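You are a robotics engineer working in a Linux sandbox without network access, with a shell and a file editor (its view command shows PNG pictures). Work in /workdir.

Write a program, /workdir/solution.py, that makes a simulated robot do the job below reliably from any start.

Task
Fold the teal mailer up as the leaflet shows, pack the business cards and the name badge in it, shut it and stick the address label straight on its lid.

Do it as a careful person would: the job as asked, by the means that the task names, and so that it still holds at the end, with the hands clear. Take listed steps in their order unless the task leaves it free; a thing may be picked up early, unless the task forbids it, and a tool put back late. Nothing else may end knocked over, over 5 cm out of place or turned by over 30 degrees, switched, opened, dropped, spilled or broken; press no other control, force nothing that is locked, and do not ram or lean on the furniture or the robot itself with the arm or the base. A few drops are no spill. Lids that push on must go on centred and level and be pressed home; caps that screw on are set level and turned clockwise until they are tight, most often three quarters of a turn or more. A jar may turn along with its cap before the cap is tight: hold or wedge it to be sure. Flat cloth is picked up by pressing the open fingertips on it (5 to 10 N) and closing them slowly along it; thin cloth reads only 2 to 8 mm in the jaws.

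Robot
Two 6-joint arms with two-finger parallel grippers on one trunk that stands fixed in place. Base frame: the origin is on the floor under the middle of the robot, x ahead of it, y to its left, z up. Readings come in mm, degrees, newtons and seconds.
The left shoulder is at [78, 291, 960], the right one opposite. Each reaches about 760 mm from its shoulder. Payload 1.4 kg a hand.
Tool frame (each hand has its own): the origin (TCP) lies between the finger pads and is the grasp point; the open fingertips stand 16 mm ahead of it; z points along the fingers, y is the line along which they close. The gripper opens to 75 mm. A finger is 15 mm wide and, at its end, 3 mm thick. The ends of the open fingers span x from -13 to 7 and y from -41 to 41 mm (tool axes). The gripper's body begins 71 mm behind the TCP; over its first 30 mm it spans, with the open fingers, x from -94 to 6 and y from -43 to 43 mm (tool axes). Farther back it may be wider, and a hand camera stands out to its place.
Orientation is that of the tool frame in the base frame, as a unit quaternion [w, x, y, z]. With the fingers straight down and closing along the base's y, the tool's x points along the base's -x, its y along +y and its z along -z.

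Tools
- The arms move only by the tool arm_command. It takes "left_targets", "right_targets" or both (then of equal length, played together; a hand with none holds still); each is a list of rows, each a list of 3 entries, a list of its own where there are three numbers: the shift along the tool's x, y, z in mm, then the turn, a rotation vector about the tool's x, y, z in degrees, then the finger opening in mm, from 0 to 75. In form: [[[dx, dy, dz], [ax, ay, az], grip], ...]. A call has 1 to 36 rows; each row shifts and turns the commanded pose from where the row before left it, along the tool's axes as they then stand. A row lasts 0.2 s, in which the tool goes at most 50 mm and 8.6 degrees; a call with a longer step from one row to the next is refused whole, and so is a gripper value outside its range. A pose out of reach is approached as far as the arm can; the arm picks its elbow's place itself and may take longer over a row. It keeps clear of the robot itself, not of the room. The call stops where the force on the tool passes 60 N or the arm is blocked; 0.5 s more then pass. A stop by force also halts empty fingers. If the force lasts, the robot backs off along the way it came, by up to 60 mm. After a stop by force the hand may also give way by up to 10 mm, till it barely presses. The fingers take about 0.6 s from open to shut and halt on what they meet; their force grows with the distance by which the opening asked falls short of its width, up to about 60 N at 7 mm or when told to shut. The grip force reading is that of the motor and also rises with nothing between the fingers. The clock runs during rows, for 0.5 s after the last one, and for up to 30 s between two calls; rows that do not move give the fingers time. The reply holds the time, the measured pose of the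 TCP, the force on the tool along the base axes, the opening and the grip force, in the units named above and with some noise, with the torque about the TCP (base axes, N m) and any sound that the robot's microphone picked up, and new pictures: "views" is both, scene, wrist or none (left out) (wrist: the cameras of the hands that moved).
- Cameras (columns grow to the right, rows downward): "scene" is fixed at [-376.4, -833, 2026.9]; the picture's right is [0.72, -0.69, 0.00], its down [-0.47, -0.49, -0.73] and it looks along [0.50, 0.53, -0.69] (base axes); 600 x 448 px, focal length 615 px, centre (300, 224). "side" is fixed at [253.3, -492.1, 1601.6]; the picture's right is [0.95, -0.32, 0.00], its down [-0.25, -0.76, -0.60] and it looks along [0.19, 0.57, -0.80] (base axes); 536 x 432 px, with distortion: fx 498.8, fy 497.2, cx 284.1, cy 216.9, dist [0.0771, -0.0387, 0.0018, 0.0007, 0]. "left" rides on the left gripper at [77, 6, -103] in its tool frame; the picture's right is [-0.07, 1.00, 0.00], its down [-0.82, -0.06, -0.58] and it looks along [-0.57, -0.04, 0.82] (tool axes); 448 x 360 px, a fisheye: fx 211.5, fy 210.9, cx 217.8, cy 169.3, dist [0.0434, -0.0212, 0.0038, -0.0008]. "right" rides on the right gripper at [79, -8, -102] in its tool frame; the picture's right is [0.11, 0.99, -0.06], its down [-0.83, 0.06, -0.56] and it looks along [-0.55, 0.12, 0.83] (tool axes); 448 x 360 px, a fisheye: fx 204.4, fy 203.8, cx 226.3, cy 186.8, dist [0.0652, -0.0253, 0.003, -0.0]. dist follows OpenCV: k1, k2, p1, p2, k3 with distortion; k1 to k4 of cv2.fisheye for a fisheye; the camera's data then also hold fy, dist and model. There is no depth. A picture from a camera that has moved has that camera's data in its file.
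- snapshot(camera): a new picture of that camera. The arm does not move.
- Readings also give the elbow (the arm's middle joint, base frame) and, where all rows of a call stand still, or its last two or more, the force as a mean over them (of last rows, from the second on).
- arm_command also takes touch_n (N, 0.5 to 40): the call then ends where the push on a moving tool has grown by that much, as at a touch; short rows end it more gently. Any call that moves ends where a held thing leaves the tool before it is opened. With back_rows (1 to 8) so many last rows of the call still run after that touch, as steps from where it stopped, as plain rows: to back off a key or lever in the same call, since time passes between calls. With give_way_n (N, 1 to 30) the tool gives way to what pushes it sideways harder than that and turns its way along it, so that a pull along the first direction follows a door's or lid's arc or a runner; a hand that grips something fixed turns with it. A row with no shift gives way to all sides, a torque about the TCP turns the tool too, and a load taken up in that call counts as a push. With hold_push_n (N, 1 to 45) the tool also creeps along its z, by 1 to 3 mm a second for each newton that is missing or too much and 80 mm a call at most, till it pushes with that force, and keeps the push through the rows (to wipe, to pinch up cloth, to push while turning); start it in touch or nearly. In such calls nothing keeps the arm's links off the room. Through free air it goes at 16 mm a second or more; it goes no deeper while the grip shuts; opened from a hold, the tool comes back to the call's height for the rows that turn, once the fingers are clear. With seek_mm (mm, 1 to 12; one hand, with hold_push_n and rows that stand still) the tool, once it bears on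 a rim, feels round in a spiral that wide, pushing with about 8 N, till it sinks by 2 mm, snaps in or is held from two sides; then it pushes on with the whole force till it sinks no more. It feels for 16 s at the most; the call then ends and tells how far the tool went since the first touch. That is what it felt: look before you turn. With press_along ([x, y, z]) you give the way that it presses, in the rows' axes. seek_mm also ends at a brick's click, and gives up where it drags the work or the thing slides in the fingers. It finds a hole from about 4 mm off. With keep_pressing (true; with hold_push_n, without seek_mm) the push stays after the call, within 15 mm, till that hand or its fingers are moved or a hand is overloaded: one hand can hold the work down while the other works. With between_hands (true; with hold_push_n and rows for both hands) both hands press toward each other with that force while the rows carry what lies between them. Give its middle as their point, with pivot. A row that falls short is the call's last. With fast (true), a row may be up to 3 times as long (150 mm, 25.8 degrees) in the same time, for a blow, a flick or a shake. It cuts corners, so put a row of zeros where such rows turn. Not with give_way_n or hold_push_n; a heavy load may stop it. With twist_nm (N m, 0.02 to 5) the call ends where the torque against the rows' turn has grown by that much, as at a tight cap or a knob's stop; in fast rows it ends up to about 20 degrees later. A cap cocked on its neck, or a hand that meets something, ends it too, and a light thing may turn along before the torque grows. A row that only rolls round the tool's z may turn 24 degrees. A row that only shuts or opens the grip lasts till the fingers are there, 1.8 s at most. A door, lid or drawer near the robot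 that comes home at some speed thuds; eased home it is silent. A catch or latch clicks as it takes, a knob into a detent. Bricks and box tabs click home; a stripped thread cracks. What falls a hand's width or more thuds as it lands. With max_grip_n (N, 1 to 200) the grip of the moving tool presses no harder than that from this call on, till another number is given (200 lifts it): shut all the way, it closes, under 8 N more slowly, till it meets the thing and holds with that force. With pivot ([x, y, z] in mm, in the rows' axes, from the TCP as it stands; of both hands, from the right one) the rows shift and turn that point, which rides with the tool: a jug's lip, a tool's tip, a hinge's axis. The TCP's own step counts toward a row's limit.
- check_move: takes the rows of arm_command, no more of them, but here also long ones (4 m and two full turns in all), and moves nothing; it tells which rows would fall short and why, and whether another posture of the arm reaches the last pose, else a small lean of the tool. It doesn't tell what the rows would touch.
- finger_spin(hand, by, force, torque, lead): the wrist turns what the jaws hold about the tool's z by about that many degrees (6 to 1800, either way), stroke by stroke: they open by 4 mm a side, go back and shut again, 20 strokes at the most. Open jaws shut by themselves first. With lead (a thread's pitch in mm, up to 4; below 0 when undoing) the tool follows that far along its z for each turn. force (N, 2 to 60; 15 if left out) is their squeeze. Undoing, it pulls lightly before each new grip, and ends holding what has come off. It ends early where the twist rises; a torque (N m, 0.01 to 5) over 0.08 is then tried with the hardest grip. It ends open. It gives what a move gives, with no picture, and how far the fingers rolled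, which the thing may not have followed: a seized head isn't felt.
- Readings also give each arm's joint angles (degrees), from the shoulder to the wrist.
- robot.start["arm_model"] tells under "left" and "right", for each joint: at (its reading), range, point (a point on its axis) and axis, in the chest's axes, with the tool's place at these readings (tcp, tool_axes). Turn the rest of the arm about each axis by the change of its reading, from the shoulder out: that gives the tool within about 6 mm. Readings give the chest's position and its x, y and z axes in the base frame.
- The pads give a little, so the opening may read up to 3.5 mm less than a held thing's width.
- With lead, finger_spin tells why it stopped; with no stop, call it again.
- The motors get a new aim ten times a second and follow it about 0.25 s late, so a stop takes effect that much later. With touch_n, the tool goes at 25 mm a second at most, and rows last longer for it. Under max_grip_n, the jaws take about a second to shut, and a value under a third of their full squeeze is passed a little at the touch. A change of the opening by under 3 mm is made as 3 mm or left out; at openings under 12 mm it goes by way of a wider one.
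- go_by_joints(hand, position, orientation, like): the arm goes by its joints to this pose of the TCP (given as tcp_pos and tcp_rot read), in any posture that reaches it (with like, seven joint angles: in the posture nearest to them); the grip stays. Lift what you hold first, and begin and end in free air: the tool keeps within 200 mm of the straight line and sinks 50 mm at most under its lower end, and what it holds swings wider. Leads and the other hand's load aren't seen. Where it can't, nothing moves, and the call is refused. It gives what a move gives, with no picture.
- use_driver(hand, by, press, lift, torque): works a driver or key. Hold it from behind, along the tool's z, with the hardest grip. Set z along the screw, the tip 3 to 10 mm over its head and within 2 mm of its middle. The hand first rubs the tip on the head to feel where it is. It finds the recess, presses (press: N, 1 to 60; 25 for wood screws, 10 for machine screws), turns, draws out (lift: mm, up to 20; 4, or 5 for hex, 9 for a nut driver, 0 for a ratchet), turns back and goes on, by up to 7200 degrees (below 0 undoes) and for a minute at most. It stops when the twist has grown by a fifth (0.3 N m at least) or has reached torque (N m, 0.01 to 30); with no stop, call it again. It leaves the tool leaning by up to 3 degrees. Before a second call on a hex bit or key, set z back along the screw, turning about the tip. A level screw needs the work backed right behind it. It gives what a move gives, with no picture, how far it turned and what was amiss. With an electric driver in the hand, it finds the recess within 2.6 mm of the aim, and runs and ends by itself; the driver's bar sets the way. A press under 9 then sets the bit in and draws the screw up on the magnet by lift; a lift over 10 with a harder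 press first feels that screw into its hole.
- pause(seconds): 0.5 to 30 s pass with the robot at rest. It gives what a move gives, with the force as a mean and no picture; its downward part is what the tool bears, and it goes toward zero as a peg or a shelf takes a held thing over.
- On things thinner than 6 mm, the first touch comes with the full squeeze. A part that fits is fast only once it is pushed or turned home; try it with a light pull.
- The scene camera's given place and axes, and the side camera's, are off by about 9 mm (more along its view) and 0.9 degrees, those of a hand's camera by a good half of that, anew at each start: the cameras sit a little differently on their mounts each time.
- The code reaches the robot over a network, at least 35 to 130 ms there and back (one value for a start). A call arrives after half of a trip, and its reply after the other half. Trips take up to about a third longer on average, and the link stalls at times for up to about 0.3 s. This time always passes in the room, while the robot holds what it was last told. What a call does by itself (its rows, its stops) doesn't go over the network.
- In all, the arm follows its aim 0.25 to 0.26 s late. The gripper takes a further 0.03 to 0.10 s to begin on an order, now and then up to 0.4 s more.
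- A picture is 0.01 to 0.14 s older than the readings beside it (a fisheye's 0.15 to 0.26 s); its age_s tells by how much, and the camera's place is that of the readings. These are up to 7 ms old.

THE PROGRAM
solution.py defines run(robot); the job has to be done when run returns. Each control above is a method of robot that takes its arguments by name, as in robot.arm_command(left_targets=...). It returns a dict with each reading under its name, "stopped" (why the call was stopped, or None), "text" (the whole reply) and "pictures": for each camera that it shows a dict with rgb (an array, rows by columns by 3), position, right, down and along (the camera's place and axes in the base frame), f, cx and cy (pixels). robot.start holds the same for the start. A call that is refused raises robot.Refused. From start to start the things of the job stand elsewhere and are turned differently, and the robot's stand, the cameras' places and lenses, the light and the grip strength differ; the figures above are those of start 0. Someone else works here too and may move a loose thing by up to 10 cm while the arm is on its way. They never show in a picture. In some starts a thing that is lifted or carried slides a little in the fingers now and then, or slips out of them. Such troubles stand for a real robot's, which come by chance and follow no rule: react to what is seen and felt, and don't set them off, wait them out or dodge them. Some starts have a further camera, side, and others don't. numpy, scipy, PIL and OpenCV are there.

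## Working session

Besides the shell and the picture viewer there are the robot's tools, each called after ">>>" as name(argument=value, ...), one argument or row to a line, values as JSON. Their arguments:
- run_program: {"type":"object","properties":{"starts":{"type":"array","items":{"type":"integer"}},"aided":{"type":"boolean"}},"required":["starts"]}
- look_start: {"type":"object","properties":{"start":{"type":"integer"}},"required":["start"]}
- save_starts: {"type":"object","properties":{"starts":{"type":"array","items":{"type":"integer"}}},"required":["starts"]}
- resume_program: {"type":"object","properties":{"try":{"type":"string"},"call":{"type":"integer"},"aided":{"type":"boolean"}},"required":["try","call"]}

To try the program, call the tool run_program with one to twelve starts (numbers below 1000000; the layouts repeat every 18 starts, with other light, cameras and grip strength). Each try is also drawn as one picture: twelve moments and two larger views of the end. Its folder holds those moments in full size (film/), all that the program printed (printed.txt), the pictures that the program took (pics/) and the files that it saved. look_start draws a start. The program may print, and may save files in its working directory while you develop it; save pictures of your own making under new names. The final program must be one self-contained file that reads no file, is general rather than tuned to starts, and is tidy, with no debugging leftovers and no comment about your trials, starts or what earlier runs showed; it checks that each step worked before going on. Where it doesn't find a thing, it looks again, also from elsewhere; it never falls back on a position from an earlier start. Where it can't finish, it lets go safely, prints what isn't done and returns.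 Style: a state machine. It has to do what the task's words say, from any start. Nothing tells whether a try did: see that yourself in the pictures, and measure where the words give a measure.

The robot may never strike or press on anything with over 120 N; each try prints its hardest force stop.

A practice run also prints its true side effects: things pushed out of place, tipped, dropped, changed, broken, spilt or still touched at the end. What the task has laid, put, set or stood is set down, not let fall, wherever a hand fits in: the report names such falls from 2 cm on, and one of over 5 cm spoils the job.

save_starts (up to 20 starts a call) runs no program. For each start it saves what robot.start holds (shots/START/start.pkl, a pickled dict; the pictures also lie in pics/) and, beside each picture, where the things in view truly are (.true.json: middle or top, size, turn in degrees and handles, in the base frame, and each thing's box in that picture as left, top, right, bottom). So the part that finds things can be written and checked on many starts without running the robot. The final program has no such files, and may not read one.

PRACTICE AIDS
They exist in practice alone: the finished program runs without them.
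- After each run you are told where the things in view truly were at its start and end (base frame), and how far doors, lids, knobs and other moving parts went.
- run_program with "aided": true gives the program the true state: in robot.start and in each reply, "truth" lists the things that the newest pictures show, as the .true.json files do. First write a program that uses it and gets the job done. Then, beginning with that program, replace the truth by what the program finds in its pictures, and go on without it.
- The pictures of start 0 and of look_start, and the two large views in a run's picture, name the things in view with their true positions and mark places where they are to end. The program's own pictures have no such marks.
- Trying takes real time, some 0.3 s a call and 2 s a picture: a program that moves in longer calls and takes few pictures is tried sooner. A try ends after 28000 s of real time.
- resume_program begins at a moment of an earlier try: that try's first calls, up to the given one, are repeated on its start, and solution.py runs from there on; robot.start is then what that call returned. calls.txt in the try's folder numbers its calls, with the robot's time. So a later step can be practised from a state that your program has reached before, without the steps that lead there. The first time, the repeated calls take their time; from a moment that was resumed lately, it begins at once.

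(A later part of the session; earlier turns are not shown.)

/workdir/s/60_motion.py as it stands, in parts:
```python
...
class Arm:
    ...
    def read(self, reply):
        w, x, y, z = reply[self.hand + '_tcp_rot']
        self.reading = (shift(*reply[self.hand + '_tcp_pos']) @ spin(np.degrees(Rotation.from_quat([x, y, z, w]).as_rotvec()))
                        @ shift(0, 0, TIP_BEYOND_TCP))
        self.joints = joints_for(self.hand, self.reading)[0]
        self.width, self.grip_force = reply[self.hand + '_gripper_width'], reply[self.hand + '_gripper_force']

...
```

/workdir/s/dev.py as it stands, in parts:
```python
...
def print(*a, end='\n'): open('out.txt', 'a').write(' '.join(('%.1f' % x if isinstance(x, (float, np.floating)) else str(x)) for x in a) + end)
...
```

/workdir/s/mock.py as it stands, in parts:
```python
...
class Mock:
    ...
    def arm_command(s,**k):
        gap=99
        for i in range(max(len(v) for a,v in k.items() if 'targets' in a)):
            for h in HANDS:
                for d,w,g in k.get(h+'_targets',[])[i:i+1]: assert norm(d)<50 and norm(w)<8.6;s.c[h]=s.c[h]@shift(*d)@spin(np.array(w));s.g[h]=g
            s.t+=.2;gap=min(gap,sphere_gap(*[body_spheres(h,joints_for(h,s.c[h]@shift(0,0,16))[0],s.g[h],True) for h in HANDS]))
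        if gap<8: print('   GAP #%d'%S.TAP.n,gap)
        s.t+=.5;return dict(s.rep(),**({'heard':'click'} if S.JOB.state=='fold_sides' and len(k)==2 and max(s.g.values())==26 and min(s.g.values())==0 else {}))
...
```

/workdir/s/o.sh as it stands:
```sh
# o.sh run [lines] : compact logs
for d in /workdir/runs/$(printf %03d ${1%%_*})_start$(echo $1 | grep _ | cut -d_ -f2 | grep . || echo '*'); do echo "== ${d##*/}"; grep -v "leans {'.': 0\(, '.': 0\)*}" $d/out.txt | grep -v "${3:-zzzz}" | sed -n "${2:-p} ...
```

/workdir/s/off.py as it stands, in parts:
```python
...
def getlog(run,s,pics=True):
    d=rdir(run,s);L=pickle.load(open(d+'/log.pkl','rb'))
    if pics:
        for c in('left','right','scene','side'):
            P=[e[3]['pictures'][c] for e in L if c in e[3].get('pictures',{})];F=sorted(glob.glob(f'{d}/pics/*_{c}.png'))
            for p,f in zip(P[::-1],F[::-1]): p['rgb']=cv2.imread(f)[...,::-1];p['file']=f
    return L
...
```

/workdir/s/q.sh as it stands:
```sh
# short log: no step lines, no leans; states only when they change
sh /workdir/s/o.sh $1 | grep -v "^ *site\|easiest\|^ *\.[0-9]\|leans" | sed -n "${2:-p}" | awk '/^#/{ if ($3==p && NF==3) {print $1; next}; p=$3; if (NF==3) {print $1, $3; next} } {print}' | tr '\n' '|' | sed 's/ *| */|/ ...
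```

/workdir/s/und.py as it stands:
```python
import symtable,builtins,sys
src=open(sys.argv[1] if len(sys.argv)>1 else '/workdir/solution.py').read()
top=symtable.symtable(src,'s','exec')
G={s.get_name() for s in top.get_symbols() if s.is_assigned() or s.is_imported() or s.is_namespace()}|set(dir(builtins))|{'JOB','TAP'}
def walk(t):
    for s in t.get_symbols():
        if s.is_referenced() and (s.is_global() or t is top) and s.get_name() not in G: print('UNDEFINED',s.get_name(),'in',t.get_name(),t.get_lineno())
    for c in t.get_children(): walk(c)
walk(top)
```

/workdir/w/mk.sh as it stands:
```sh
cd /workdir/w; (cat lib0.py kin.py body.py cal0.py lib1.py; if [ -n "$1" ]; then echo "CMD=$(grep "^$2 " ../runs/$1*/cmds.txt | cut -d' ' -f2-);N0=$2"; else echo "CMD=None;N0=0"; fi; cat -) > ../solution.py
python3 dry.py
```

```bash
cd /workdir/s; sh q.sh 109_15 '/shut/,$p' 2500; sh q.sh 109_17 '/pack/,$p' 2500; sh q.sh 109_3 '/pack/,$p' 1500;  sh q.sh 109_15 '/grasp/p' 1500; sh q.sh 109_17 '/grasp/p' 1500; cat dev.py
```

```text
#598 shut|T 368,55/-83 LID=92 fl=92 li=92|M [-1 1.2 0.1] ?0.00 LID=85|#639|#639 take_label|label 45 1 [333.5 115.9] 0.0|#648 stick_label|stick_label: a pose is out of reach|#648|T 368,55/-83 fl=88 lt=88|M [-1.1 0.3 0.3] ?0.01 LID=86 lw=35 rw=79|stick_label: a pose is out of reach|#650|T 368,55/-83 lw=35|M [-0.5 -0.2 0.2] ?0.01 LID=86 rw=80|stick_label: a pose is out of reach|#652|T 368,55/-83|M [ 0.8 -1.4 -0.1] ?0.01 LID=86 rw=80|stick_label: a pose is out of reach|#654|T 368,55/-83|M [-0.5 -0.6 0.4] ?0.01 LID=86 rw=80|stick_label: a pose is out of reach|#656|T 368,55/-83|M [ 0.5 -2.8 0.2] ?0.01 LID=86 rw=94|stick_label: a pose is out of reach|#658|T 368,55/-83|M [ 0.6 -1.4 0.1] ?0.01 LID=86 rw=80|stick_label: a pose is out of reach|#660|T 368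,55/-83|M [-0.6 -1.1 0.5] ?0.01 LID=86 rw=94|stick_label: a pose is out of reach|#662|T 368,55/-83|M [ 0.9 -1.4 -0 ] ?0.01 LID=86 rw=80|stick_label: a pose is out of reach|#664|T 368,55/-83|M [ 1.4 -1.7 -0 ] ?0.01 rw=79|stick_label: a pose is out of reach|#666|T 368,55/-83|M [-0.4 -1.5 0.3] ?0.01 LID=86 rw=81|stick_label: a pose is out of reach|#668|T 368,55/-83|M [-0.9 -0.4 0.4] ?0.01 LID=86 rw=80|stick_label: a pose is out of reach|#670|T 368,55/-83|M [ 0.8 -1.8 0.1] ?0.01 LID=86 rw=80|stick_label: a pose is out of reach|#672|T 368,55/-83|M [-1.1 -0.4 0.6] ?0.01 LID=86 rw=80|stick_label: a pose is out of reach|Not done: stick label, press label, inspect|T 368,55/-83|M [-0.7 -0.1 0.2] ?0.01 LID=86 rw=79|!#680 left hand out of reach, approached as far as the arm can: row 9 (row 9: the arm would meet the other arm; shor|letting go: a pose was out of reach|~#681 address label [308 382 989] 19 90|#682 t1634 real 1800 cpu 84|

#359 pack|grasp 58.9 59.0 0.8|grasp 58.1 59.0 5.9|grasp 57.3 59.0 10.0|T 470,-38/-98 ba=90 lfe=90 rt=88 ri=92|T 470,-38/-99 rt=96 ri=84|#383|#386|grasp 38.5 39.0 0.2|!#395 stop row 7 (right hand): the held thing left the tool|grasp 37.7 37.0 46.6|T 470,-38/-98 rt=88 ri=92|T 470,-38/-98 rt=96 ri=84|#407|#410|#410 fold_wings|T 472,-39/-99 lw=103|#424|T 483,-93/-82|T 485,-91/-81 rw=103|#444|#444 fold_flap|T 489,-93/-82 fl=60 li=84 ri=92|#458|#458 shut|T 489,-93/-82|shut: a pose is out of reach|#471|T 486,-93/-80|shut: a pose is out of reach|#479|T 483,-93/-79|shut: a pose is out of reach|#487|T 478,-94/-76 fr=92|shut: a pose is out of reach|#495|T 474,-95/-74|T 482,-95/-82 LID=-0|shut: a pose is out of reach|#514|T 478,-96/-79|shut: a pose is out of reach|#522|T 473,-96/-77|T 483,-94/-82|shut: a pose is out of reach|#538|T 477,-96/-79 li=92 ri=84|shut: a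 pose is out of reach|#547|T 471,-96/-76 li=84 ri=92|T 481,-96/-82 li=92 ri=84|shut: a pose is out of reach|#564|T 477,-96/-80 li=84 ri=92|shut: a pose is out of reach|#574|T 470,-97/-76|T 481,-95/-82 li=92 ri=84|shut: a pose is out of reach|#591|T 477,-95/-80 li=84 ri=92|shut: a pose is out of reach|#599|T 469,-98/-76|T 481,-96/-82|shut: a pose is out of reach|#618|T 476,-97/-79|shut: a pose is out of reach|Not done: shut, take label, stick label, press label, inspect|T 470,-99/-76|#634 t1527 real 1534 cpu 86|

#388 pack|grasp 52.8 53.2 1.6|grasp 52.0 53.2 5.8|T 384,37/-84 lfe=90 rt=88 ri=92|T 385,37/-84 rt=96 ri=84|#410|#413|rake 38.6 [701.7 -78.6 768.4] 32.5 -107.0|~#423 name badge [ 624 -131 760] 123 0|rake 2.5 [ 620.7 -127.8 768.3] 32.7 -107.0|~#429 name badge [ 539 -187 760] 130 0|grasp 33.9 33.8 1.9|grasp 33.1 33.5 3.7|aside name badge [ 485 -245 768.6] 7.9 58.7|#443|grasp 34.3 34.6 0.1|grasp 33.5 33.8 1.2|grasp 32.7 33.5 3.4|grasp 31.9 33.2 8.3|T 385,37/-84 li=92 rt=88 ri=92|T 387,38/-85 li=86 rt=96 ri=84|#464|#467|#467 fold_wings|T 388,38/-85 lw=103 li=92|#481|T 392,38/-85 li=86 rw=103 ri=92|M [-0.1 0.2 0.2] ?0.04|#495|#495 fold_flap|T 393,38/-84 LID=-1 fl=63 li=92 ri=84|#510|#510 shut|!#543 stop row 1 (left hand): the held thing left the tool|T 383,39/-87 LID=92 fl=92 li=86|M [-0.1 1.3 -0.1] ?0.00 LID=85|#554|#554 take_label|label -75 -1 [ 0 780.9] 22.9|#563 stick_label|~#564 address label [392 24 866] -100 36|T 383,39/-87 fl=88 li=92|M [0.2 0.2 0.2] ?0.01 LID=85|held 1.0 [-1.8 -7.7 2.3] [-0.5 1.6 -8.3]|~#571 address label [392 30 869] -92 36|~#572 address label [384 23 816] -86 1|#578 press_label|#599 inspect|T 392,47/-89|M [ 0.8 -0.5 -0.1] ?0.00 LID=85|askew 1.2 [13.4 -3.9 60.1]|#605 t1466 real 1628 cpu 86|

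 grasp 55.1 55.0 0.1|grasp 54.3 54.6 2.9|grasp 53.5 54.6 5.6|grasp 54.1 54.6 2.4|grasp 53.3 54.4 6.5|grasp 36.0 36.3 1.8|grasp 35.2 36.1 3.6|

 grasp 38.4 38.5 2.6|grasp 37.6 37.0 45.1|grasp 58.9 59.0 0.8|grasp 58.1 59.0 5.9|grasp 57.3 59.0 10.0|grasp 38.5 39.0 0.2|grasp 37.7 37.0 46.6|



# ---- DEV
import pickle, time, traceback, zlib, base64, io, builtins
np.set_printoptions(precision=1, suppress=True, linewidth=200)
def print(*a, end='\n'): open('out.txt', 'a').write(' '.join(('%.1f' % x if isinstance(x, (float, np.floating)) else str(x)) for x in a) + end)
def LOG(*a): print('   ', *[{k[0]: int(v) for k, v in x.items()} if isinstance(x, dict) else x for x in a])
SHORT = lambda n: ''.join(w[0] for w in n.split()) if ' ' in n else n[:2].replace('li', 'LID')
TN = {'front': 'front wall', 'back': 'back wall', 'lid': 'lid', 'flap': 'tuck flap'}
for _s in HANDS: TN.update({f'{_s} {a}': f'{_s} {b}' for a, b in (('front ear',) * 2, ('back ear',) * 2, ('wing', 'lid wing'), ('outer', 'outer wall'), ('top', 'wall top'), ('inner', 'inner wall'))})
TN = {k: 'teal mailer ' + v for k, v in TN.items()}; TN['floor'] = 'teal mailer'
TC = {'floor': (0, 0), 'lid': (0, 166.7), 'flap': (0, 246.5), 'back': (0, 83.9), 'front': (0, -83.9)}
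for _s in HANDS: TC.update({f'{_s} {n}': (SIDE[_s] * x, y) for n, (x, y) in {'wing': (114.2, 168.2), 'back ear': (122.6, 82.4), 'front ear': (122.6, -82.4), 'outer': (129.8, 0), 'top': (161.2, 0), 'inner': (192, 0)}.items()})
def true_mailer(T, fresh, old=None):
    ang = np.array([T[TN[n]].get('now', 0) if TN[n] in fresh or (old is None and TN[n] in T) else (0 if old is None else old[n]) for n in PANEL], float)
    m = Mailer(np.eye(4), ang); N = [n for n in PANEL if TN[n] in fresh and all(TN[PANELS[k].name] in fresh for k in hangs_on(PANEL[n]))]
    f = T['teal mailer']
    for n in PANEL:
        kids = [k for k in PANEL if k != n and MOVED_BY[PANEL[k], PANEL[n]] and TN[k] in fresh]
        if kids and TN[n] not in fresh and 'teal mailer' in fresh:
            p = m.moved(shift(*f['centre']) @ turn(Z, f['yaw']))
            ang[PANEL[n]] = min(range(0, 120, 2), key=lambda a: sum(norm(place(p.folded({n: a}).frames[PANEL[k]] @ shift(*TC[k], 0)) - T[TN[k]]['centre']) for k in kids))
    if len(N) < 4: return Mailer(shift(*f['centre']) @ turn(Z, f['yaw']), ang)
    A = np.array([place(m.frames[PANEL[n]] @ shift(*TC[n], 0)) for n in N]); B = np.array([T[TN[n]]['centre'] for n in N])
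    R = turn(Z, np.degrees(np.angle((((B - B.mean(0))[:, :2] @ [1, 1j]) * ((A - A.mean(0))[:, :2] @ [1, 1j]).conj()).sum())))
    return Mailer(shift(*B.mean(0)) @ R @ shift(*-A.mean(0)), ang)
def brief(m, g=None): return '%d,%d,%d/%.0f ' % (*place(m.pose).round(), yaw_of(m.pose)) + ' '.join('%s=%.0f' % (SHORT(n), m[n]) for n in PANEL if (abs(m[n]) > 2.5 if g is None else abs(m[n] - g.get(n, 0)) > 3.5 and not g.update({n: m[n]})))
class Tap:
    def __init__(s, r): s.r = r; s.start = r.start; s.Refused = r.Refused; s.n = 0; s.t = 0; s.log = []; s.T = {}; s.age = {}; s.states = []; s.tracks = []; s.note('start', {}, r.start)
    def note(s, name, k, r):
        for t in r.get('truth', []):
            o = s.T.get(t['name'])
            if o and 'mailer' not in t['name'] and 'slat' not in t['name'] and t['name'] not in JOB.bench.packed and JOB.hands[RIGHT].load is None and norm(np.subtract(o['centre'], t['centre'])[:2]) > 8: print('   ~#%d' % s.n, t['name'], np.int32(t['centre']), int(t.get('yaw', 0)), t.get('tilt'))
            s.T[t['name']] = t; s.age[t['name']] = s.n
        s.t = r['time_s'] if 'time_s' in r else s.t
        j = globals().get('JOB')
        s.log.append((s.n, name, k, {a: ({c: {u: v for u, v in p.items() if u != 'rgb'} for c, p in b.items()} if a == 'pictures' else b) for a, b in r.items() if a != 'text'},
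                      j and {h: (j.hands[h].command, j.hands[h].wanted, j.hands[h].aim.pose, j.hands[h].aim.force, j.hands[h].errors) for h in HANDS}))
        ex = [f'{a}: {r[a]}'.split('; the comm')[0].replace('stopped: stopped in', 'stop')[:110] for a in r if (a not in s.start or a == 'stopped') and not a.startswith(('stopped ', 'stops ')) and r[a] is not None and not any(w in a for w in ('allow', 'mean', 'truth', 'taken'))]
        if ex: print('   !#%d' % s.n, *ex)
    def fresh(s, n): return {k for k, a in s.age.items() if a >= n}
    def __getattr__(s, name):
        def call(**k):
            if name == 'arm_command' and globals().get('FILM'): k['views'] = 'scene'
            r = getattr(s.r, name)(**k); s.n += 1; s.note(name, k, r); return r
        return call
class _P(pickle.Pickler):
    def persistent_id(s, o):
        if isinstance(o, Tap): return 'TAP'
        if isinstance(o, type) and globals().get(o.__name__) is o and o.__name__ != 'Counter': return o.__name__
class _U(pickle.Unpickler):
    def persistent_load(s, n): return globals()[n]
def dump_job(j):
    d = j.bench.distances; j.bench.distances = None; f = io.BytesIO(); _P(f).dump(j); j.bench.distances = d; return zlib.compress(f.getvalue())
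def load_job(b):
    j = _U(io.BytesIO(zlib.decompress(b))).load(); j.bench.set_clutter(j.bench.clutter)
    f = Job(type('R', (), {'start': dict(TAP.start, pictures={h: dict(rgb=np.random.rand(30, 30, 3), f=1, fy=1, cx=1, cy=1, dist=[0], position=[0, 0, 0], along=[0, 0, 1], right=[1, 0, 0]) for h in HANDS})}))
    for get in (lambda j: j, lambda j: j.bench, lambda j: j.hands, lambda j: j.eyes, lambda j: j.worker, lambda j: j.hands[LEFT], lambda j: j.hands[RIGHT]):
        for k, v in vars(get(f)).items(): vars(get(j)).setdefault(k, v)
    return j
def save(): pickle.dump(TAP.log, open('log.pkl', 'wb')); pickle.dump((TAP.states, TAP.tracks), open('states.pkl', 'wb'))
def hook(cls, name):
    def deco(f): old = getattr(cls, name); setattr(cls, name, lambda s, *a, **k: f(old, s, *a, **k))
    return deco
@hook(Job, 'advance')
def _(old, s):
    TAP.states.append((TAP.t, TAP.n, s.state, dump_job(s))); print('#%d t%.0f' % (TAP.n, TAP.t), s.state)
    if s.state == STOP or len(TAP.states) > LIMIT: raise SystemExit
    old(s)
@hook(Hands, 'look')
def _(old, s, hand): v = old(s, hand); v.n = TAP.n; return v
@hook(Eyes, 'survey')
def _(old, s):
    old(s); s.G = s.bench.mailer.pose @ inv(true_mailer(TAP.T, TAP.fresh(0)).pose) if TAP.T else None
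    LOG('M', brief(s.bench.mailer), 'edge', place(s.bench.corner), yaw_of(s.bench.corner))
@hook(Eyes, 'track')
def _(old, s, views, unsure):
    g = s.bench.mailer; t = None
    if TAP.T and s.G is not None: t = true_mailer(TAP.T, TAP.fresh(min(v.n for v in views)), g); t = t.moved(s.G @ t.pose); LOG('T', brief(t, SHOWN))
    TAP.tracks.append(([v.n for v in views], list(unsure), (g.pose, g.angles), t and (t.pose, t.angles), JOB.state))
    if USE_TRUTH: return 0, t.moved(shift(0, 0, s.bench.height + 1.1 - t.pose[2, 3]) @ t.pose)
    e, m = old(s, views, unsure)
    if t is None: LOG('M', brief(m, SHOWN), *['?%.2f' % e] * int(e > 0.04))
    else:
        d = np.r_[place(m.pose - t.pose)[:2], wrap(yaw_of(m.pose) - yaw_of(t.pose))]; bad = ['%s=%d' % (SHORT(n), m[n]) for n in PANEL if abs(m[n] - t[n]) > (5 if n in unsure or n in ('front', 'back', 'lid') else 16) and 'top' not in n and 'inner' not in n]
        if bad or norm(d[:2]) > 3.5 or abs(d[2]) > 1.2 or e > 0.04: LOG('M', d, '?%.2f' % e, *bad)
    return e, m
@hook(Worker, 'play')
def _(old, s, script, frame, leans=None):
    on = VERBOSE and (VERBOSE == 1 or JOB.state in VERBOSE)
    if on and CHUNK and (not CHUNK_IF or eval(CHUNK_IF)): script = [st._replace(ways=st.ways[k:k + CHUNK], routed=st.routed and k == 0, **({} if k + CHUNK >= len(st.ways) else dict(width=None, rest=0, folds={}))) for st in script for k in range(0, len(st.ways), CHUNK)]
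    for st in script:
        try: old(s, [st._replace(rest=0)], frame, leans)
        finally:
            a = s.hands[st.hand]; o = ''
            if on:
                n = TAP.n + 1
                for c in CAMS: TAP.snapshot(camera={'own': st.hand, 'other': OTHER[st.hand]}.get(c, c))
                if TAP.T:
                    f = TAP.T['teal mailer']
                    o = 'M%d,%d/%d/%d ' % (*carry(inv(s.bench.mailer.pose) @ JOB.eyes.G, [f['centre']])[0, :2].round(), round(wrap(f['yaw'] + yaw_of(JOB.eyes.G) - yaw_of(s.bench.mailer.pose))), f['tilt']) + ' '.join('%s=%.0f' % (SHORT(k), TAP.T[TN[k]]['now']) for k in PANEL if k != 'floor' and TN[k] in TAP.fresh(n) and abs(TAP.T[TN[k]]['now'] - s.bench.mailer[k]) > 3)
                print('     .%d' % TAP.n, st.hand[0], 'e%d,%d,%d' % tuple((place(a.pose - a.aim.pose) @ frame[:3, :3]).round()), 'w%.1f' % a.width, 'F%.1f,%.1f,%.1f' % tuple(a.aim.force @ frame[:3, :3]) * bool(st.steer), o)
        if st.rest: s.hands.wait(st.rest)
SHOWN = {}; CHUNK = 0; CHUNK_IF = ''; CAMS = ('scene',)
RESUME = []; PATCH = ''; STOP = None; LIMIT = 999; USE_TRUTH = False; VERBOSE = 0
def run(robot):
    global TAP, JOB
    TAP = Tap(robot); t0 = time.time()
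    try:
        if RESUME:
            TAP.t, TAP.n, _, b = min(RESUME, key=lambda r: abs(r[0] - robot.start['time_s'])); JOB = load_job(b); JOB.visits.clear(); exec(PATCH, globals())
        else: JOB = Job(TAP)
        JOB.run()
    except SystemExit: pass
    except Exception: print('\n'.join(l for l in traceback.format_exc(-3).split('\n') if '^^' not in l and '~~' not in l))
    print('#%d t%.0f real %.0f cpu %.0f' % (TAP.n, TAP.t, time.time() - t0, time.process_time()))
    save()
```

```bash
cd /workdir/s; cat offd.py | head -40; cat > /tmp/g.py <<'E'
exec(open('offd.py').read())
for s,a,b in ((11,193,197),(13,184,189),(4,151,155),(17,393,397),(15,0,0)):
    L=getlog(109,s)
    for n,name,k,r,_ in (L.values() if isinstance(L,dict) else L):
        if a<=n<=b and name=='arm_command':
            print(s,n,[round(x[2],1) for x in k.get('right_targets',[])][:9], r['time_s'], r['right_gripper_width'], r['right_gripper_force'], r['right_tcp_pos'], r['stopped'], r.get('heard'))
E
python3 /tmp/g.py
```

```text
# exec(open('offd.py').read()): modules + dev helpers in one namespace
exec(open('/workdir/s/off.py').read())
_src=open('/workdir/s/dev.py').read();exec(_src[:_src.index("@hook(Job, 'advance')")].replace("def print(","def print_("))
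TAP=None
def job_at(run,s,call=None,k=None):
    S=pickle.load(open(rdir(run,s)+'/states.pkl','rb'))[0];e=S[k] if k is not None else [e for e in S if e[1]==call][-1]
    j=_U(io.BytesIO(zlib.decompress(e[3]))).load();j.bench.set_clutter(j.bench.clutter);return j
def why(j,sc,F):
    t,le=j.worker.judge_at_mailer(sc,F);o=[round(float(t)),'site',int(j.site_costs(F[None])[0])]
    for h,l in le.items():
        P,g=key_ways(sc,h);q,m=joints_for(h,F@P@turn(Y,l));c,r=body_spheres(h,q,g);D=j.bench.distance(c,(MAILER,)+ITEMS)-r;a,b=np.unravel_index(D.argmin(),D.shape);k=m.argmin()
        o+=['|',h[0],'lean',int(l),'margin',int(m.min()),np.int32(q[k]),'gap',int(D.min()),'s%d'%b,np.int32(c[a,b])]
    print(*o)
def cases(pat='*'): return [c for f in sorted(glob.glob(f'/workdir/w/cases/{pat}.pkl'),key=lambda f:int(os.path.basename(f).split('_')[0])) for c in pickle.load(open(f,'rb'))]
def case_views(c):
    V=[]
    for f,lens,pose,white,hand,joints in c['views']:
        rgb=cv2.imread(f)[...,::-1];v=View(dict(lens,rgb=rgb,position=place(pose),along=pose[:3,2],right=pose[:3,0]),white);v.hand=hand;v.joints=joints;v.rgb=rgb;V.append(v)
    return V
def drawn(v,*ms,crop=(40,0,408,250),k=1):
    im=np.uint8(255*(v.colour/1.15).clip(0,1)**.75);im=cv2.resize(im,None,fx=k,fy=k,interpolation=cv2.INTER_CUBIC)
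    for m,col in zip(ms,((255,0,0),(255,255,0))):
        for x,y in ((v.project(m.edges()[0])+.5)*k-.5).round().astype(int):
            if 0<=y<im.shape[0] and 0<=x<im.shape[1]: im[y,x]=col
    return im[int(crop[1]*k):int(crop[3]*k),int(crop[0]*k):int(crop[2]*k)]
def view_at(j,L,n,h):
    for e in L:
        if n-8<=e[0]<=n: j.hands.take(e[3]);r=e[3]
    return j.hands[h].view(r['pictures'][h])
11 193 [59.7, 59.7, 59.7, 59.7, 59.7, 59.7] 378.2 59.9 0.1 [591.8, -225.7, 774.8] None None
11 194 [42.2, 42.2, 42.2, 37.2, 37.2, 37.2, 37.2] 380.5 37.4 1.8 [593.2, -225.9, 774.7] None None
11 195 [41.4, 41.4, 41.4, 36.4, 36.4, 36.4, 36.4] 382.4 36.4 0.1 [593.0, -227.4, 774.3] stopped in row 7 (right hand): the held thing left the tool; the commanded pose is now the measured one crack
11 196 [40.6, 40.6, 40.6, 35.6, 35.6, 35.6, 35.6] 384.6 35.3 0.1 [593.0, -226.9, 774.6] None None
11 197 [39.8, 39.8, 39.8, 34.8, 34.8, 34.8, 34.8] 386.5 34.4 0.0 [593.0, -226.9, 774.5] None None
13 184 [57.8, 57.8, 57.8, 57.8, 57.8, 57.8] 319.1 58.0 0.0 [422.7, -338.5, 769.0] None None
13 185 [40.3, 40.3, 40.3, 35.3, 35.3, 35.3, 35.3] 321.5 35.2 1.3 [422.5, -338.9, 768.0] None None
13 186 [39.5, 39.5, 39.5, 34.5, 34.5, 34.5, 34.5] 323.5 34.8 3.5 [422.5, -338.7, 767.7] None None
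13 187 [38.7, 38.7, 38.7, 33.7, 33.7, 33.7, 33.7] 325.5 33.2 0.2 [422.2, -337.9, 767.8] stopped in row 6 (right hand): the held thing left the tool; the commanded pose is now the measured one crack
13 188 [33.7] 326.4 33.2 0.0 [421.2, -338.7, 768.2] None None
13 189 [37.9, 37.9, 37.9, 32.9, 32.9, 32.9, 32.9] 328.4 33.2 0.0 [421.5, -338.3, 768.4] None None
4 151 [59.4, 59.4, 59.4, 59.4, 59.4, 59.4] 257.9 59.1 0.0 [433.1, -244.3, 762.0] None None
4 152 [41.9, 41.9, 41.9, 36.9, 36.9, 36.9, 36.9] 264.9 37.3 2.0 [432.2, -244.5, 760.7] None None
4 153 [41.1, 41.1, 41.1, 36.1, 36.1, 36.1, 36.1] 266.5 36.1 0.0 [432.2, -243.7, 760.3] stopped in row 7 (right hand): the held thing left the tool; the commanded pose is now the measured one crack
4 154 [40.3, 40.3, 40.3, 35.3, 35.3, 35.3, 35.3] 268.5 35.2 0.1 [432.4, -244.0, 760.3] None None
4 155 [39.5, 39.5, 39.5, 34.5, 34.5, 34.5, 34.5] 270.9 34.0 0.1 [432.5, -244.0, 760.3] None None
17 393 [61.0, 61.0, 61.0, 61.0, 61.0, 61.0] 892.7 61.0 0.3 [516.6, -536.2, 768.4] None None
17 394 [43.5, 43.5, 43.5, 38.5, 38.5, 38.5, 38.5] 895.1 39.0 0.2 [516.8, -537.2, 768.4] None None
17 395 [42.7, 42.7, 42.7, 37.7, 37.7, 37.7, 37.7] 897.1 37.0 46.6 [517.2, -536.2, 768.6] stopped in row 7 (right hand): the held thing left the tool; the commanded pose is now the measured one None
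17 396 [37.7, 37.7, 37.7, 37.7] 898.5 37.0 46.4 [515.9, -534.9, 812.0] None None
17 397 [] 903.1 37.0 46.8 [516.3, -533.9, 811.6] None None
```

```bash
cd /workdir/s; cat mk.sh; cat > /workdir/solution.py <<'E'
def run(robot):
    f=open('out.txt','w')
    def g(ws,**k):
        r=robot.arm_command(right_targets=[[[0,0,0],[0,0,0],w] for w in ws],**k)
        return '%.1f/%.1f%s%s'%(r['right_gripper_width'],r['right_gripper_force'],'S' if r['stopped'] else '',r.get('heard') or '')
    def P(*a): f.write(' '.join(map(str,a))+'\n'); f.flush()
    W=[38.5,37.7,36.9,36.1]
    o=[]
    for w in W: g([60]*4); o.append(g([w]*5))
    P('direct',*o); o=[]
    for w in W: g([60]*4); o.append(g([w+5]*3+[w]*4))
    P('two',*o)
    for rep in range(2):
        for d in (5,8):
            o=[]; g([60]*4)
            for w in W: g([w+d]*3); o.append(g([w]*4))
            P('sep',d,*o)
            o=[]; g([60]*4)
            for w in W: o.append(g([w+d]*3+[w]*4))
            P('one',d,*o)
    o=[]; g([60]*4)
    for w in [44,40,39,38,37,36,35]: o.append(g([w]*4))
    P('mono',*o)
    g([60]*4)
E
```

```text
# mk.sh "python settings" [rundir call]...
cd /workdir/s; cat [0-9]*.py dev.py > ../solution.py; echo "$1" >> ../solution.py; shift
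while [ -n "$1" ]; do python3 -c "
import pickle,glob
S=pickle.load(open(glob.glob('/workdir/runs/$1')[0]+'/states.pkl','rb'))[0];print('RESUME +=',[[s for s in S if s[1]==$2][-1]])" >> ../solution.py; shift 2; done
python3 und.py
```

>>> resume_program(
  try="109_start17",
  call=393,
)

```text
start 17: the program ran to its end; ended at 1027 s after 81 calls; force stops 0; side effects: the hand isn't clear of post badge; picture: runs/110_start17/film.png
truly, at the start (base frame, mm): teal mailer middle [468.0, -237.0, 748.0], turned -114.0 degrees; business cards middle [374.0, -532.0, 756.0], turned 155.0 degrees; teal mailer inside top [472.0, -239.0, 749.0], turned -114.0 degrees; name badge middle [618.0, -514.0, 755.0], turned 102.0 degrees; address label middle [693.0, 33.0, 822.0], turned -90.0 degrees; name slat middle [343.0, -700.0, 764.0], turned -105.0 degrees; teal mailer left front ear middle [443.0, -92.0, 748.0], turned to -0.0 degrees (shut 90.0, open 0.0); name slat middle [380.0, -710.0, 764.0], turned -105.0 degrees; name slat middle [416.0, -719.0, 764.0], turned -105.0 degrees; teal mailer front wall middle [392.0, -203.0, 748.0], turned to 0.0 degrees (shut 90.0, open 0.0); slat holder middle [434.0, -724.0, 754.0], turned -105.0 degrees; teal mailer left outer wall middle [521.0, -119.0, 748.0], turned to 0.0 degrees (shut 90.0, open 0.0); teal mailer left wall top middle [534.0, -90.0, 748.0], turned to 0.0 degrees (shut 90.0, open 0.0); name slat middle [453.0, -729.0, 764.0], turned -105.0 degrees; teal mailer left inner wall middle [547.0, -62.0, 748.0], turned to 0.0 degrees (shut 90.0, open 0.0); teal mailer right inner wall middle [389.0, -413.0, 748.0], turned to 0.0 degrees (shut 90.0, open 0.0)
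truly, at the end (base frame, mm): teal mailer middle [481.0, -40.0, 748.0], turned -98.0 degrees; business cards middle [481.0, -72.0, 758.0], turned 172.0 degrees; teal mailer inside top [485.0, -40.0, 749.0], turned -98.0 degrees; name badge middle [525.0, -532.0, 755.0], turned 153.0 degrees; address label middle [693.0, 33.0, 822.0], turned -90.0 degrees; name slat middle [453.0, -729.0, 764.0], turned -105.0 degrees; name slat middle [489.0, -738.0, 764.0], turned -105.0 degrees; slat holder middle [434.0, -724.0, 754.0], turned -105.0 degrees; name slat middle [416.0, -719.0, 764.0], turned -105.0 degrees; name slat middle [526.0, -748.0, 764.0], turned -105.0 degrees; name slat middle [380.0, -710.0, 764.0], turned -105.0 degrees; name slat middle [343.0, -700.0, 764.0], turned -105.0 degrees; teal mailer right lid wing middle [518.0, -161.0, 861.0], turned to 0.2 degrees (shut 90.0, open 0.0); teal mailer right back ear middle [497.0, -142.0, 775.0], turned to 89.5 degrees (shut 90.0, open 0.0); teal mailer right outer wall middle [466.0, -140.0, 777.0], turned to 89.6 degrees (shut 90.0, open 0.0); teal mailer right wall top middle [467.0, -138.0, 806.0], turned to 95.7 degrees (shut 90.0, open 0.0)
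truly, parts that move: teal mailer left front ear turns from 90 (shut) to 0 (open) degrees: -0 at the start, -11.5 to 151.7 on the way, 89.5 at the end; teal mailer front wall turns from 90 (shut) to 0 (open) degrees: 0 at the start, 0 to 143.4 on the way, 89.1 at the end; teal mailer left outer wall turns from 90 (shut) to 0 (open) degrees: 0 at the start, 0 to 90.5 on the way, 89.6 at the end; teal mailer left wall top turns from 90 (shut) to 0 (open) degrees: 0 at the start, -0.2 to 102.7 on the way, 96.6 at the end; teal mailer left inner wall turns from 90 (shut) to 0 (open) degrees: 0 at the start, 0 to 102.9 on the way, 83.6 at the end; teal mailer right inner wall turns from 90 (shut) to 0 (open) degrees: 0 at the start, 0 to 104.1 on the way, 83.6 at the end; teal mailer right front ear turns from 90 (shut) to 0 (open) degrees: -0 at the start, -11.5 to 147.9 on the way, 89.5 at the end; teal mailer right wall top turns from 90 (shut) to 0 (open) degrees: 0 at the start, 0 to 98.1 on the way, 95.7 at the end
```

```bash
cd /workdir; cat runs/110_start17/out.txt; cd s; cat > /tmp/g.py <<'E'
exec(open('offd.py').read())
for s in (11,13,4,17,15,3):
    L=getlog(109,s)
    for e in L:
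        t=[t for t in e[3].get('truth',[]) if t['name']=='name badge']
        if t: print(s,{k:v for k,v in t[0].items() if k in('size',)}); break
print(t[0])
E
python3 /tmp/g.py
```

```text
direct 39.0/0.0 37.0/45.9S 38.0/12.8 38.0/18.4
two 39.0/0.1 37.0/45.9S 38.0/13.5 38.0/14.2
sep 5 38.5/3.3 38.5/4.2 38.2/9.3 38.0/14.4
one 5 38.5/3.2 38.5/5.1 38.2/8.8 38.0/13.8
sep 8 38.5/2.7 38.5/4.4 38.2/8.4 38.0/14.5
one 8 38.5/3.2 38.5/4.8 38.2/9.3 38.0/14.4
sep 5 38.5/2.9 38.5/4.1 38.2/9.0 38.0/14.6
one 5 38.5/2.7 38.5/4.3 38.2/9.4 38.0/14.1
sep 8 38.5/2.4 38.5/4.6 38.2/9.3 38.0/13.8
one 8 38.5/2.3 38.5/4.3 38.2/8.9 38.0/13.7
mono 44.0/0.0 40.0/0.1 40.0/0.1 38.5/6.9 38.2/10.5 37.8/18.5 37.5/24.5
11 {'size': [75.0, 38.0, 15.0]}
13 {'size': [71.0, 35.0, 15.0]}
4 {'size': [75.0, 37.0, 15.0]}
17 {'size': [77.0, 39.0, 17.0]}
15 {'size': [73.0, 36.0, 16.0]}
3 {'size': [68.0, 34.0, 16.0]}
{'name': 'name badge', 'centre': [704.0, -82.0, 760.0], 'size': [68.0, 34.0, 16.0], 'yaw': 123.0, 'tilt': 0, 'foot_top_z': [752.0, 768.0]}
```

```bash
cd /workdir/s; cat > /workdir/solution.py <<'E'
def run(robot):
    f=open('out.txt','w')
    def g(ws,**k):
        r=robot.arm_command(right_targets=[[[0,0,0],[0,0,0],w] for w in ws],**k)
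        return '%.1f/%.1f%s%s'%(r['right_gripper_width'],r['right_gripper_force'],'S' if r['stopped'] else '',r.get('heard') or '')
    def P(*a): f.write(' '.join(map(str,a))+'\n'); f.flush()
    P(robot.start['right_gripper_width'],robot.start['right_tcp_pos'])
    w=36.0 if robot.start['time_s']>600 else 37.7
    o=[]
    for k in range(6): g([w+5]*5,max_grip_n=200); o.append(g([0]*6,max_grip_n=1))
    P('cap1 shut',*o); o=[]
    for k in range(6): g([w+5]*5,max_grip_n=200); o.append(g([w-3]*6,max_grip_n=1))
    P('cap1 w-3',*o)
    for cap in (3,7):
      for rep in range(3):
        o=[]
        for d in (.5,1.3,2.1,2.9): o.append(g([w-d+5]*4+[w-d]*6,max_grip_n=cap))
        P('probe',cap,*o)
    o=[]
    for k in range(6): g([w+5]*5,max_grip_n=200); o.append(g([0]*6,max_grip_n=2))
    P('cap2 shut',*o); o=[]
    g([60]*4)
E
```

```text
(no output)
```

>>> resume_program(
  try="105_start6",
  call=489,
)

```text
start 6: the program ran to its end; ended at 1091 s after 61 calls; force stops 0; side effects: none; picture: runs/111_start6/film.png
truly, at the start (base frame, mm): teal mailer middle [439.0, -60.0, 758.0], turned -130.0 degrees; business cards middle [591.0, -393.0, 766.0], turned -166.0 degrees; teal mailer inside top [442.0, -62.0, 759.0], turned -130.0 degrees; name badge middle [403.0, -350.0, 765.0], turned 94.0 degrees; address label middle [585.0, 241.0, 832.0], turned -94.0 degrees; teal mailer front wall middle [375.0, -5.0, 758.0], turned to 0.0 degrees (shut 90.0, open 0.0); teal mailer right inner wall middle [315.0, -206.0, 758.0], turned to 0.0 degrees (shut 90.0, open 0.0); teal mailer right wall top middle [335.0, -183.0, 758.0], turned to 0.0 degrees (shut 90.0, open 0.0); teal mailer right front ear middle [297.0, -100.0, 758.0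], turned to -0.0 degrees (shut 90.0, open 0.0); teal mailer right outer wall middle [355.0, -159.0, 758.0], turned to 0.0 degrees (shut 90.0, open 0.0); teal mailer right back ear middle [423.0, -206.0, 758.0], turned to 0.0 degrees (shut 90.0, open 0.0); teal mailer left front ear middle [455.0, 87.0, 758.0], turned to -0.0 degrees (shut 90.0, open 0.0); teal mailer right lid wing middle [494.0, -255.0, 758.0], turned to 0.0 degrees (shut 90.0, open 0.0); teal mailer left outer wall middle [523.0, 40.0, 758.0], turned to 0.0 degrees (shut 90.0, open 0.0); teal mailer back wall middle [503.0, -114.0, 758.0], turned to -0.0 degrees (shut 90.0, open 0.0); teal mailer left wall top middle [543.0, 64.0, 758.0], turned to 0.0 degrees (shut 90.0, open 0.0)
truly, at the end (base frame, mm): teal mailer middle [414.0, 4.0, 758.0], turned -95.0 degrees; business cards middle [411.0, -33.0, 768.0], turned 175.0 degrees; teal mailer inside top [418.0, 4.0, 759.0], turned -95.0 degrees; name badge middle [403.0, -350.0, 765.0], turned 94.0 degrees; address label middle [585.0, 241.0, 832.0], turned -94.0 degrees; teal mailer lid middle [472.0, -1.0, 870.0], turned to -0.9 degrees (shut 90.0, open 0.0); teal mailer front wall middle [359.0, 9.0, 786.0], turned to 89.1 degrees (shut 90.0, open 0.0); teal mailer left wall top middle [423.0, 103.0, 815.0], turned to 95.5 degrees (shut 90.0, open 0.0); teal mailer tuck flap middle [474.0, -1.0, 949.0], turned to 1.2 degrees (shut 90.0, open 0.0); teal mailer right wall top middle [405.0, -94.0, 815.0], turned to 95.6 degrees (shut 90.0, open 0.0); teal mailer back wall middle [470.0, -1.0, 787.0], turned to 89.1 degrees (shut 90.0, open 0.0); teal mailer left front ear middle [392.0, 105.0, 785.0], turned to 89.5 degrees (shut 90.0, open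 0.0); teal mailer left inner wall middle [423.0, 100.0, 787.0], turned to 83.8 degrees (shut 90.0, open 0.0); teal mailer left outer wall middle [424.0, 105.0, 787.0], turned to 89.6 degrees (shut 90.0, open 0.0); teal mailer right front ear middle [374.0, -91.0, 785.0], turned to 89.5 degrees (shut 90.0, open 0.0); teal mailer right inner wall middle [406.0, -91.0, 787.0], turned to 83.6 degrees (shut 90.0, open 0.0)
truly, parts that move: teal mailer front wall turns from 90 (shut) to 0 (open) degrees: 0 at the start, 0 to 89.1 on the way, 89.1 at the end; teal mailer right inner wall turns from 90 (shut) to 0 (open) degrees: 0 at the start, 0 to 83.6 on the way, 83.6 at the end; teal mailer right wall top turns from 90 (shut) to 0 (open) degrees: 0 at the start, 0 to 95.6 on the way, 95.6 at the end; teal mailer right front ear turns from 90 (shut) to 0 (open) degrees: -0 at the start, -0 to 89.5 on the way, 89.5 at the end; teal mailer right outer wall turns from 90 (shut) to 0 (open) degrees: 0 at the start, 0 to 0 on the way, 0 at the end; teal mailer right back ear turns from 90 (shut) to 0 (open) degrees: 0 at the start, 0 to 0 on the way, 0 at the end; teal mailer left front ear turns from 90 (shut) to 0 (open) degrees: -0 at the start, -0 to 89.5 on the way, 89.5 at the end; teal mailer right lid wing turns from 90 (shut) to 0 (open) degrees: 0 at the start, 0 to 0 on the way, 0 at the end
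```

>>> resume_program(
  try="109_start11",
  call=193,
)

```text
start 11: the program ran to its end; ended at 517 s after 61 calls; force stops 0; side effects: post badge broken; the hand isn't clear of post badge; picture: runs/112_start11/film.png
truly, at the start (base frame, mm): teal mailer middle [403.0, 37.0, 756.0], turned -106.0 degrees; business cards middle [391.0, -313.0, 764.0], turned -107.0 degrees; teal mailer inside top [407.0, 36.0, 757.0], turned -106.0 degrees; name badge middle [592.0, -224.0, 763.0], turned -152.0 degrees; address label middle [528.0, 324.0, 831.0], turned -118.0 degrees; teal mailer right inner wall middle [351.0, -148.0, 756.0], turned to 0.0 degrees (shut 90.0, open 0.0); teal mailer right wall top middle [359.0, -119.0, 756.0], turned to 0.0 degrees (shut 90.0, open 0.0); teal mailer right outer wall middle [368.0, -89.0, 756.0], turned to 0.0 degrees (shut 90.0, open 0.0); teal mailer right back ear middle [449.0, -104.0, 756.0], turned to 0.0 degrees (shut 90.0, open 0.0); teal mailer right front ear middle [290.0, -59.0, 756.0], turned to -0.0 degrees (shut 90.0, open 0.0); teal mailer left front ear middle [357.0, 177.0, 756.0], turned to -0.0 degrees (shut 90.0, open 0.0); teal mailer front wall middle [322.0, 59.0, 756.0], turned to 0.0 degrees (shut 90.0, open 0.0); teal mailer left outer wall middle [438.0, 162.0, 756.0], turned to 0.0 degrees (shut 90.0, open 0.0); teal mailer left wall top middle [446.0, 192.0, 756.0], turned to 0.0 degrees (shut 90.0, open 0.0); teal mailer right lid wing middle [534.0, -119.0, 756.0], turned to 0.0 degrees (shut 90.0, open 0.0); teal mailer left inner wall middle [455.0, 222.0, 756.0], turned to 0.0 degrees (shut 90.0, open 0.0)
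truly, at the end (base frame, mm): teal mailer middle [387.0, 0.0, 757.0], turned -90.0 degrees; business cards middle [391.0, -313.0, 764.0], turned -107.0 degrees; teal mailer inside top [391.0, 0.0, 758.0], turned -90.0 degrees; name badge middle [594.0, -225.0, 763.0], turned -151.0 degrees; address label middle [528.0, 324.0, 831.0], turned -118.0 degrees; teal mailer right lid wing middle [555.0, -115.0, 757.0], turned to 0.1 degrees (shut 90.0, open 0.0); teal mailer right back ear middle [469.0, -123.0, 757.0], turned to 0.1 degrees (shut 90.0, open 0.0); teal mailer right inner wall middle [387.0, -192.0, 757.0], turned to -0.0 degrees (shut 90.0, open 0.0); teal mailer right wall top middle [387.0, -162.0, 757.0], turned to 0.0 degrees (shut 90.0, open 0.0); teal mailer right outer wall middle [387.0, -130.0, 757.0], turned to 0.0 degrees (shut 90.0, open 0.0); teal mailer lid middle [554.0, -1.0, 757.0], turned to 0.0 degrees (shut 90.0, open 0.0); teal mailer tuck flap middle [634.0, -1.0, 757.0], turned to -0.0 degrees (shut 90.0, open 0.0); teal mailer back wall middle [471.0, 0.0, 757.0], turned to -0.0 degrees (shut 90.0, open 0.0); name slat middle [584.0, -496.0, 773.0], turned -91.0 degrees; name slat middle [545.0, -495.0, 773.0], turned -91.0 degrees; name slat middle [506.0, -495.0, 773.0], turned -91.0 degrees
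truly, parts that move: teal mailer right inner wall turns from 90 (shut) to 0 (open) degrees: 0 at the start, 0 to 0 on the way, -0 at the end; teal mailer right wall top turns from 90 (shut) to 0 (open) degrees: 0 at the start, 0 to 0 on the way, 0 at the end; teal mailer right outer wall turns from 90 (shut) to 0 (open) degrees: 0 at the start, 0 to 0 on the way, 0 at the end; teal mailer right back ear turns from 90 (shut) to 0 (open) degrees: 0 at the start, 0 to 0.1 on the way, 0.1 at the end; teal mailer right front ear turns from 90 (shut) to 0 (open) degrees: -0 at the start, -21.8 to -0 on the way, -8.8 at the end; teal mailer left front ear turns from 90 (shut) to 0 (open) degrees: -0 at the start, -21.8 to 0.6 on the way, -8.8 at the end; teal mailer front wall turns from 90 (shut) to 0 (open) degrees: 0 at the start, 0 to 147 on the way, 87.4 at the end; teal mailer left outer wall turns from 90 (shut) to 0 (open) degrees: 0 at the start, 0 to 0.4 on the way, 0 at the end
```

```bash
cd /workdir; cat runs/11[12]_start*/out.txt
```

```text
73.6 [385.7, 12.7, 878.4]
cap1 shut 0.0/20.2 0.0/23.9 0.0/17.7 0.0/2.1 0.0/21.2 0.0/17.0
cap1 w-3 31.9/0.1 31.9/0.1 31.9/0.1 31.9/0.0 31.9/0.0 31.9/0.2
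probe 3 33.9/0.0 34.1/0.1 33.0/0.0 32.0/0.0
probe 3 35.0/0.1 34.1/0.0 33.1/0.0 32.1/0.1
probe 3 34.1/0.1 33.1/0.1 33.1/0.1 32.2/0.0
probe 7 34.6/0.0 35.6/0.2 34.6/0.1 32.6/0.1
probe 7 34.8/0.0 35.8/0.1 32.8/0.2 32.1/0.0
probe 7 37.1/0.0 36.1/0.0 33.1/0.1 34.1/0.0
cap2 shut 0.0/9.7 0.0/11.0 0.0/34.9 0.0/0.1 0.0/0.3 0.0/5.4
59.9 [592.2, -225.6, 774.6]
cap1 shut 37.4/2.8 37.3/3.6 37.3/4.5 37.4/2.0 37.3/4.7 37.3/4.6
cap1 w-3 37.6/1.9 37.3/3.5 37.3/4.7 36.7/4.7 37.1/1.7 36.5/4.9
probe 3 36.9/0.9 36.0/10.2 35.3/0.0Scrack 33.1/0.0
probe 3 38.2/0.1 37.3/0.1 36.2/0.0 33.1/0.1
probe 3 38.2/0.1 37.3/0.1 34.2/0.1 33.1/0.0
probe 7 36.2/0.0 35.3/0.0 37.3/0.0 34.2/0.0
probe 7 36.2/0.1 37.3/0.1 34.7/0.0 35.6/0.1
probe 7 38.7/0.1 37.6/0.0 36.7/0.1 33.7/0.1
cap2 shut 31.9/4.7 31.9/5.0 31.9/4.8 31.9/5.5 31.9/4.8 31.9/5.2
```

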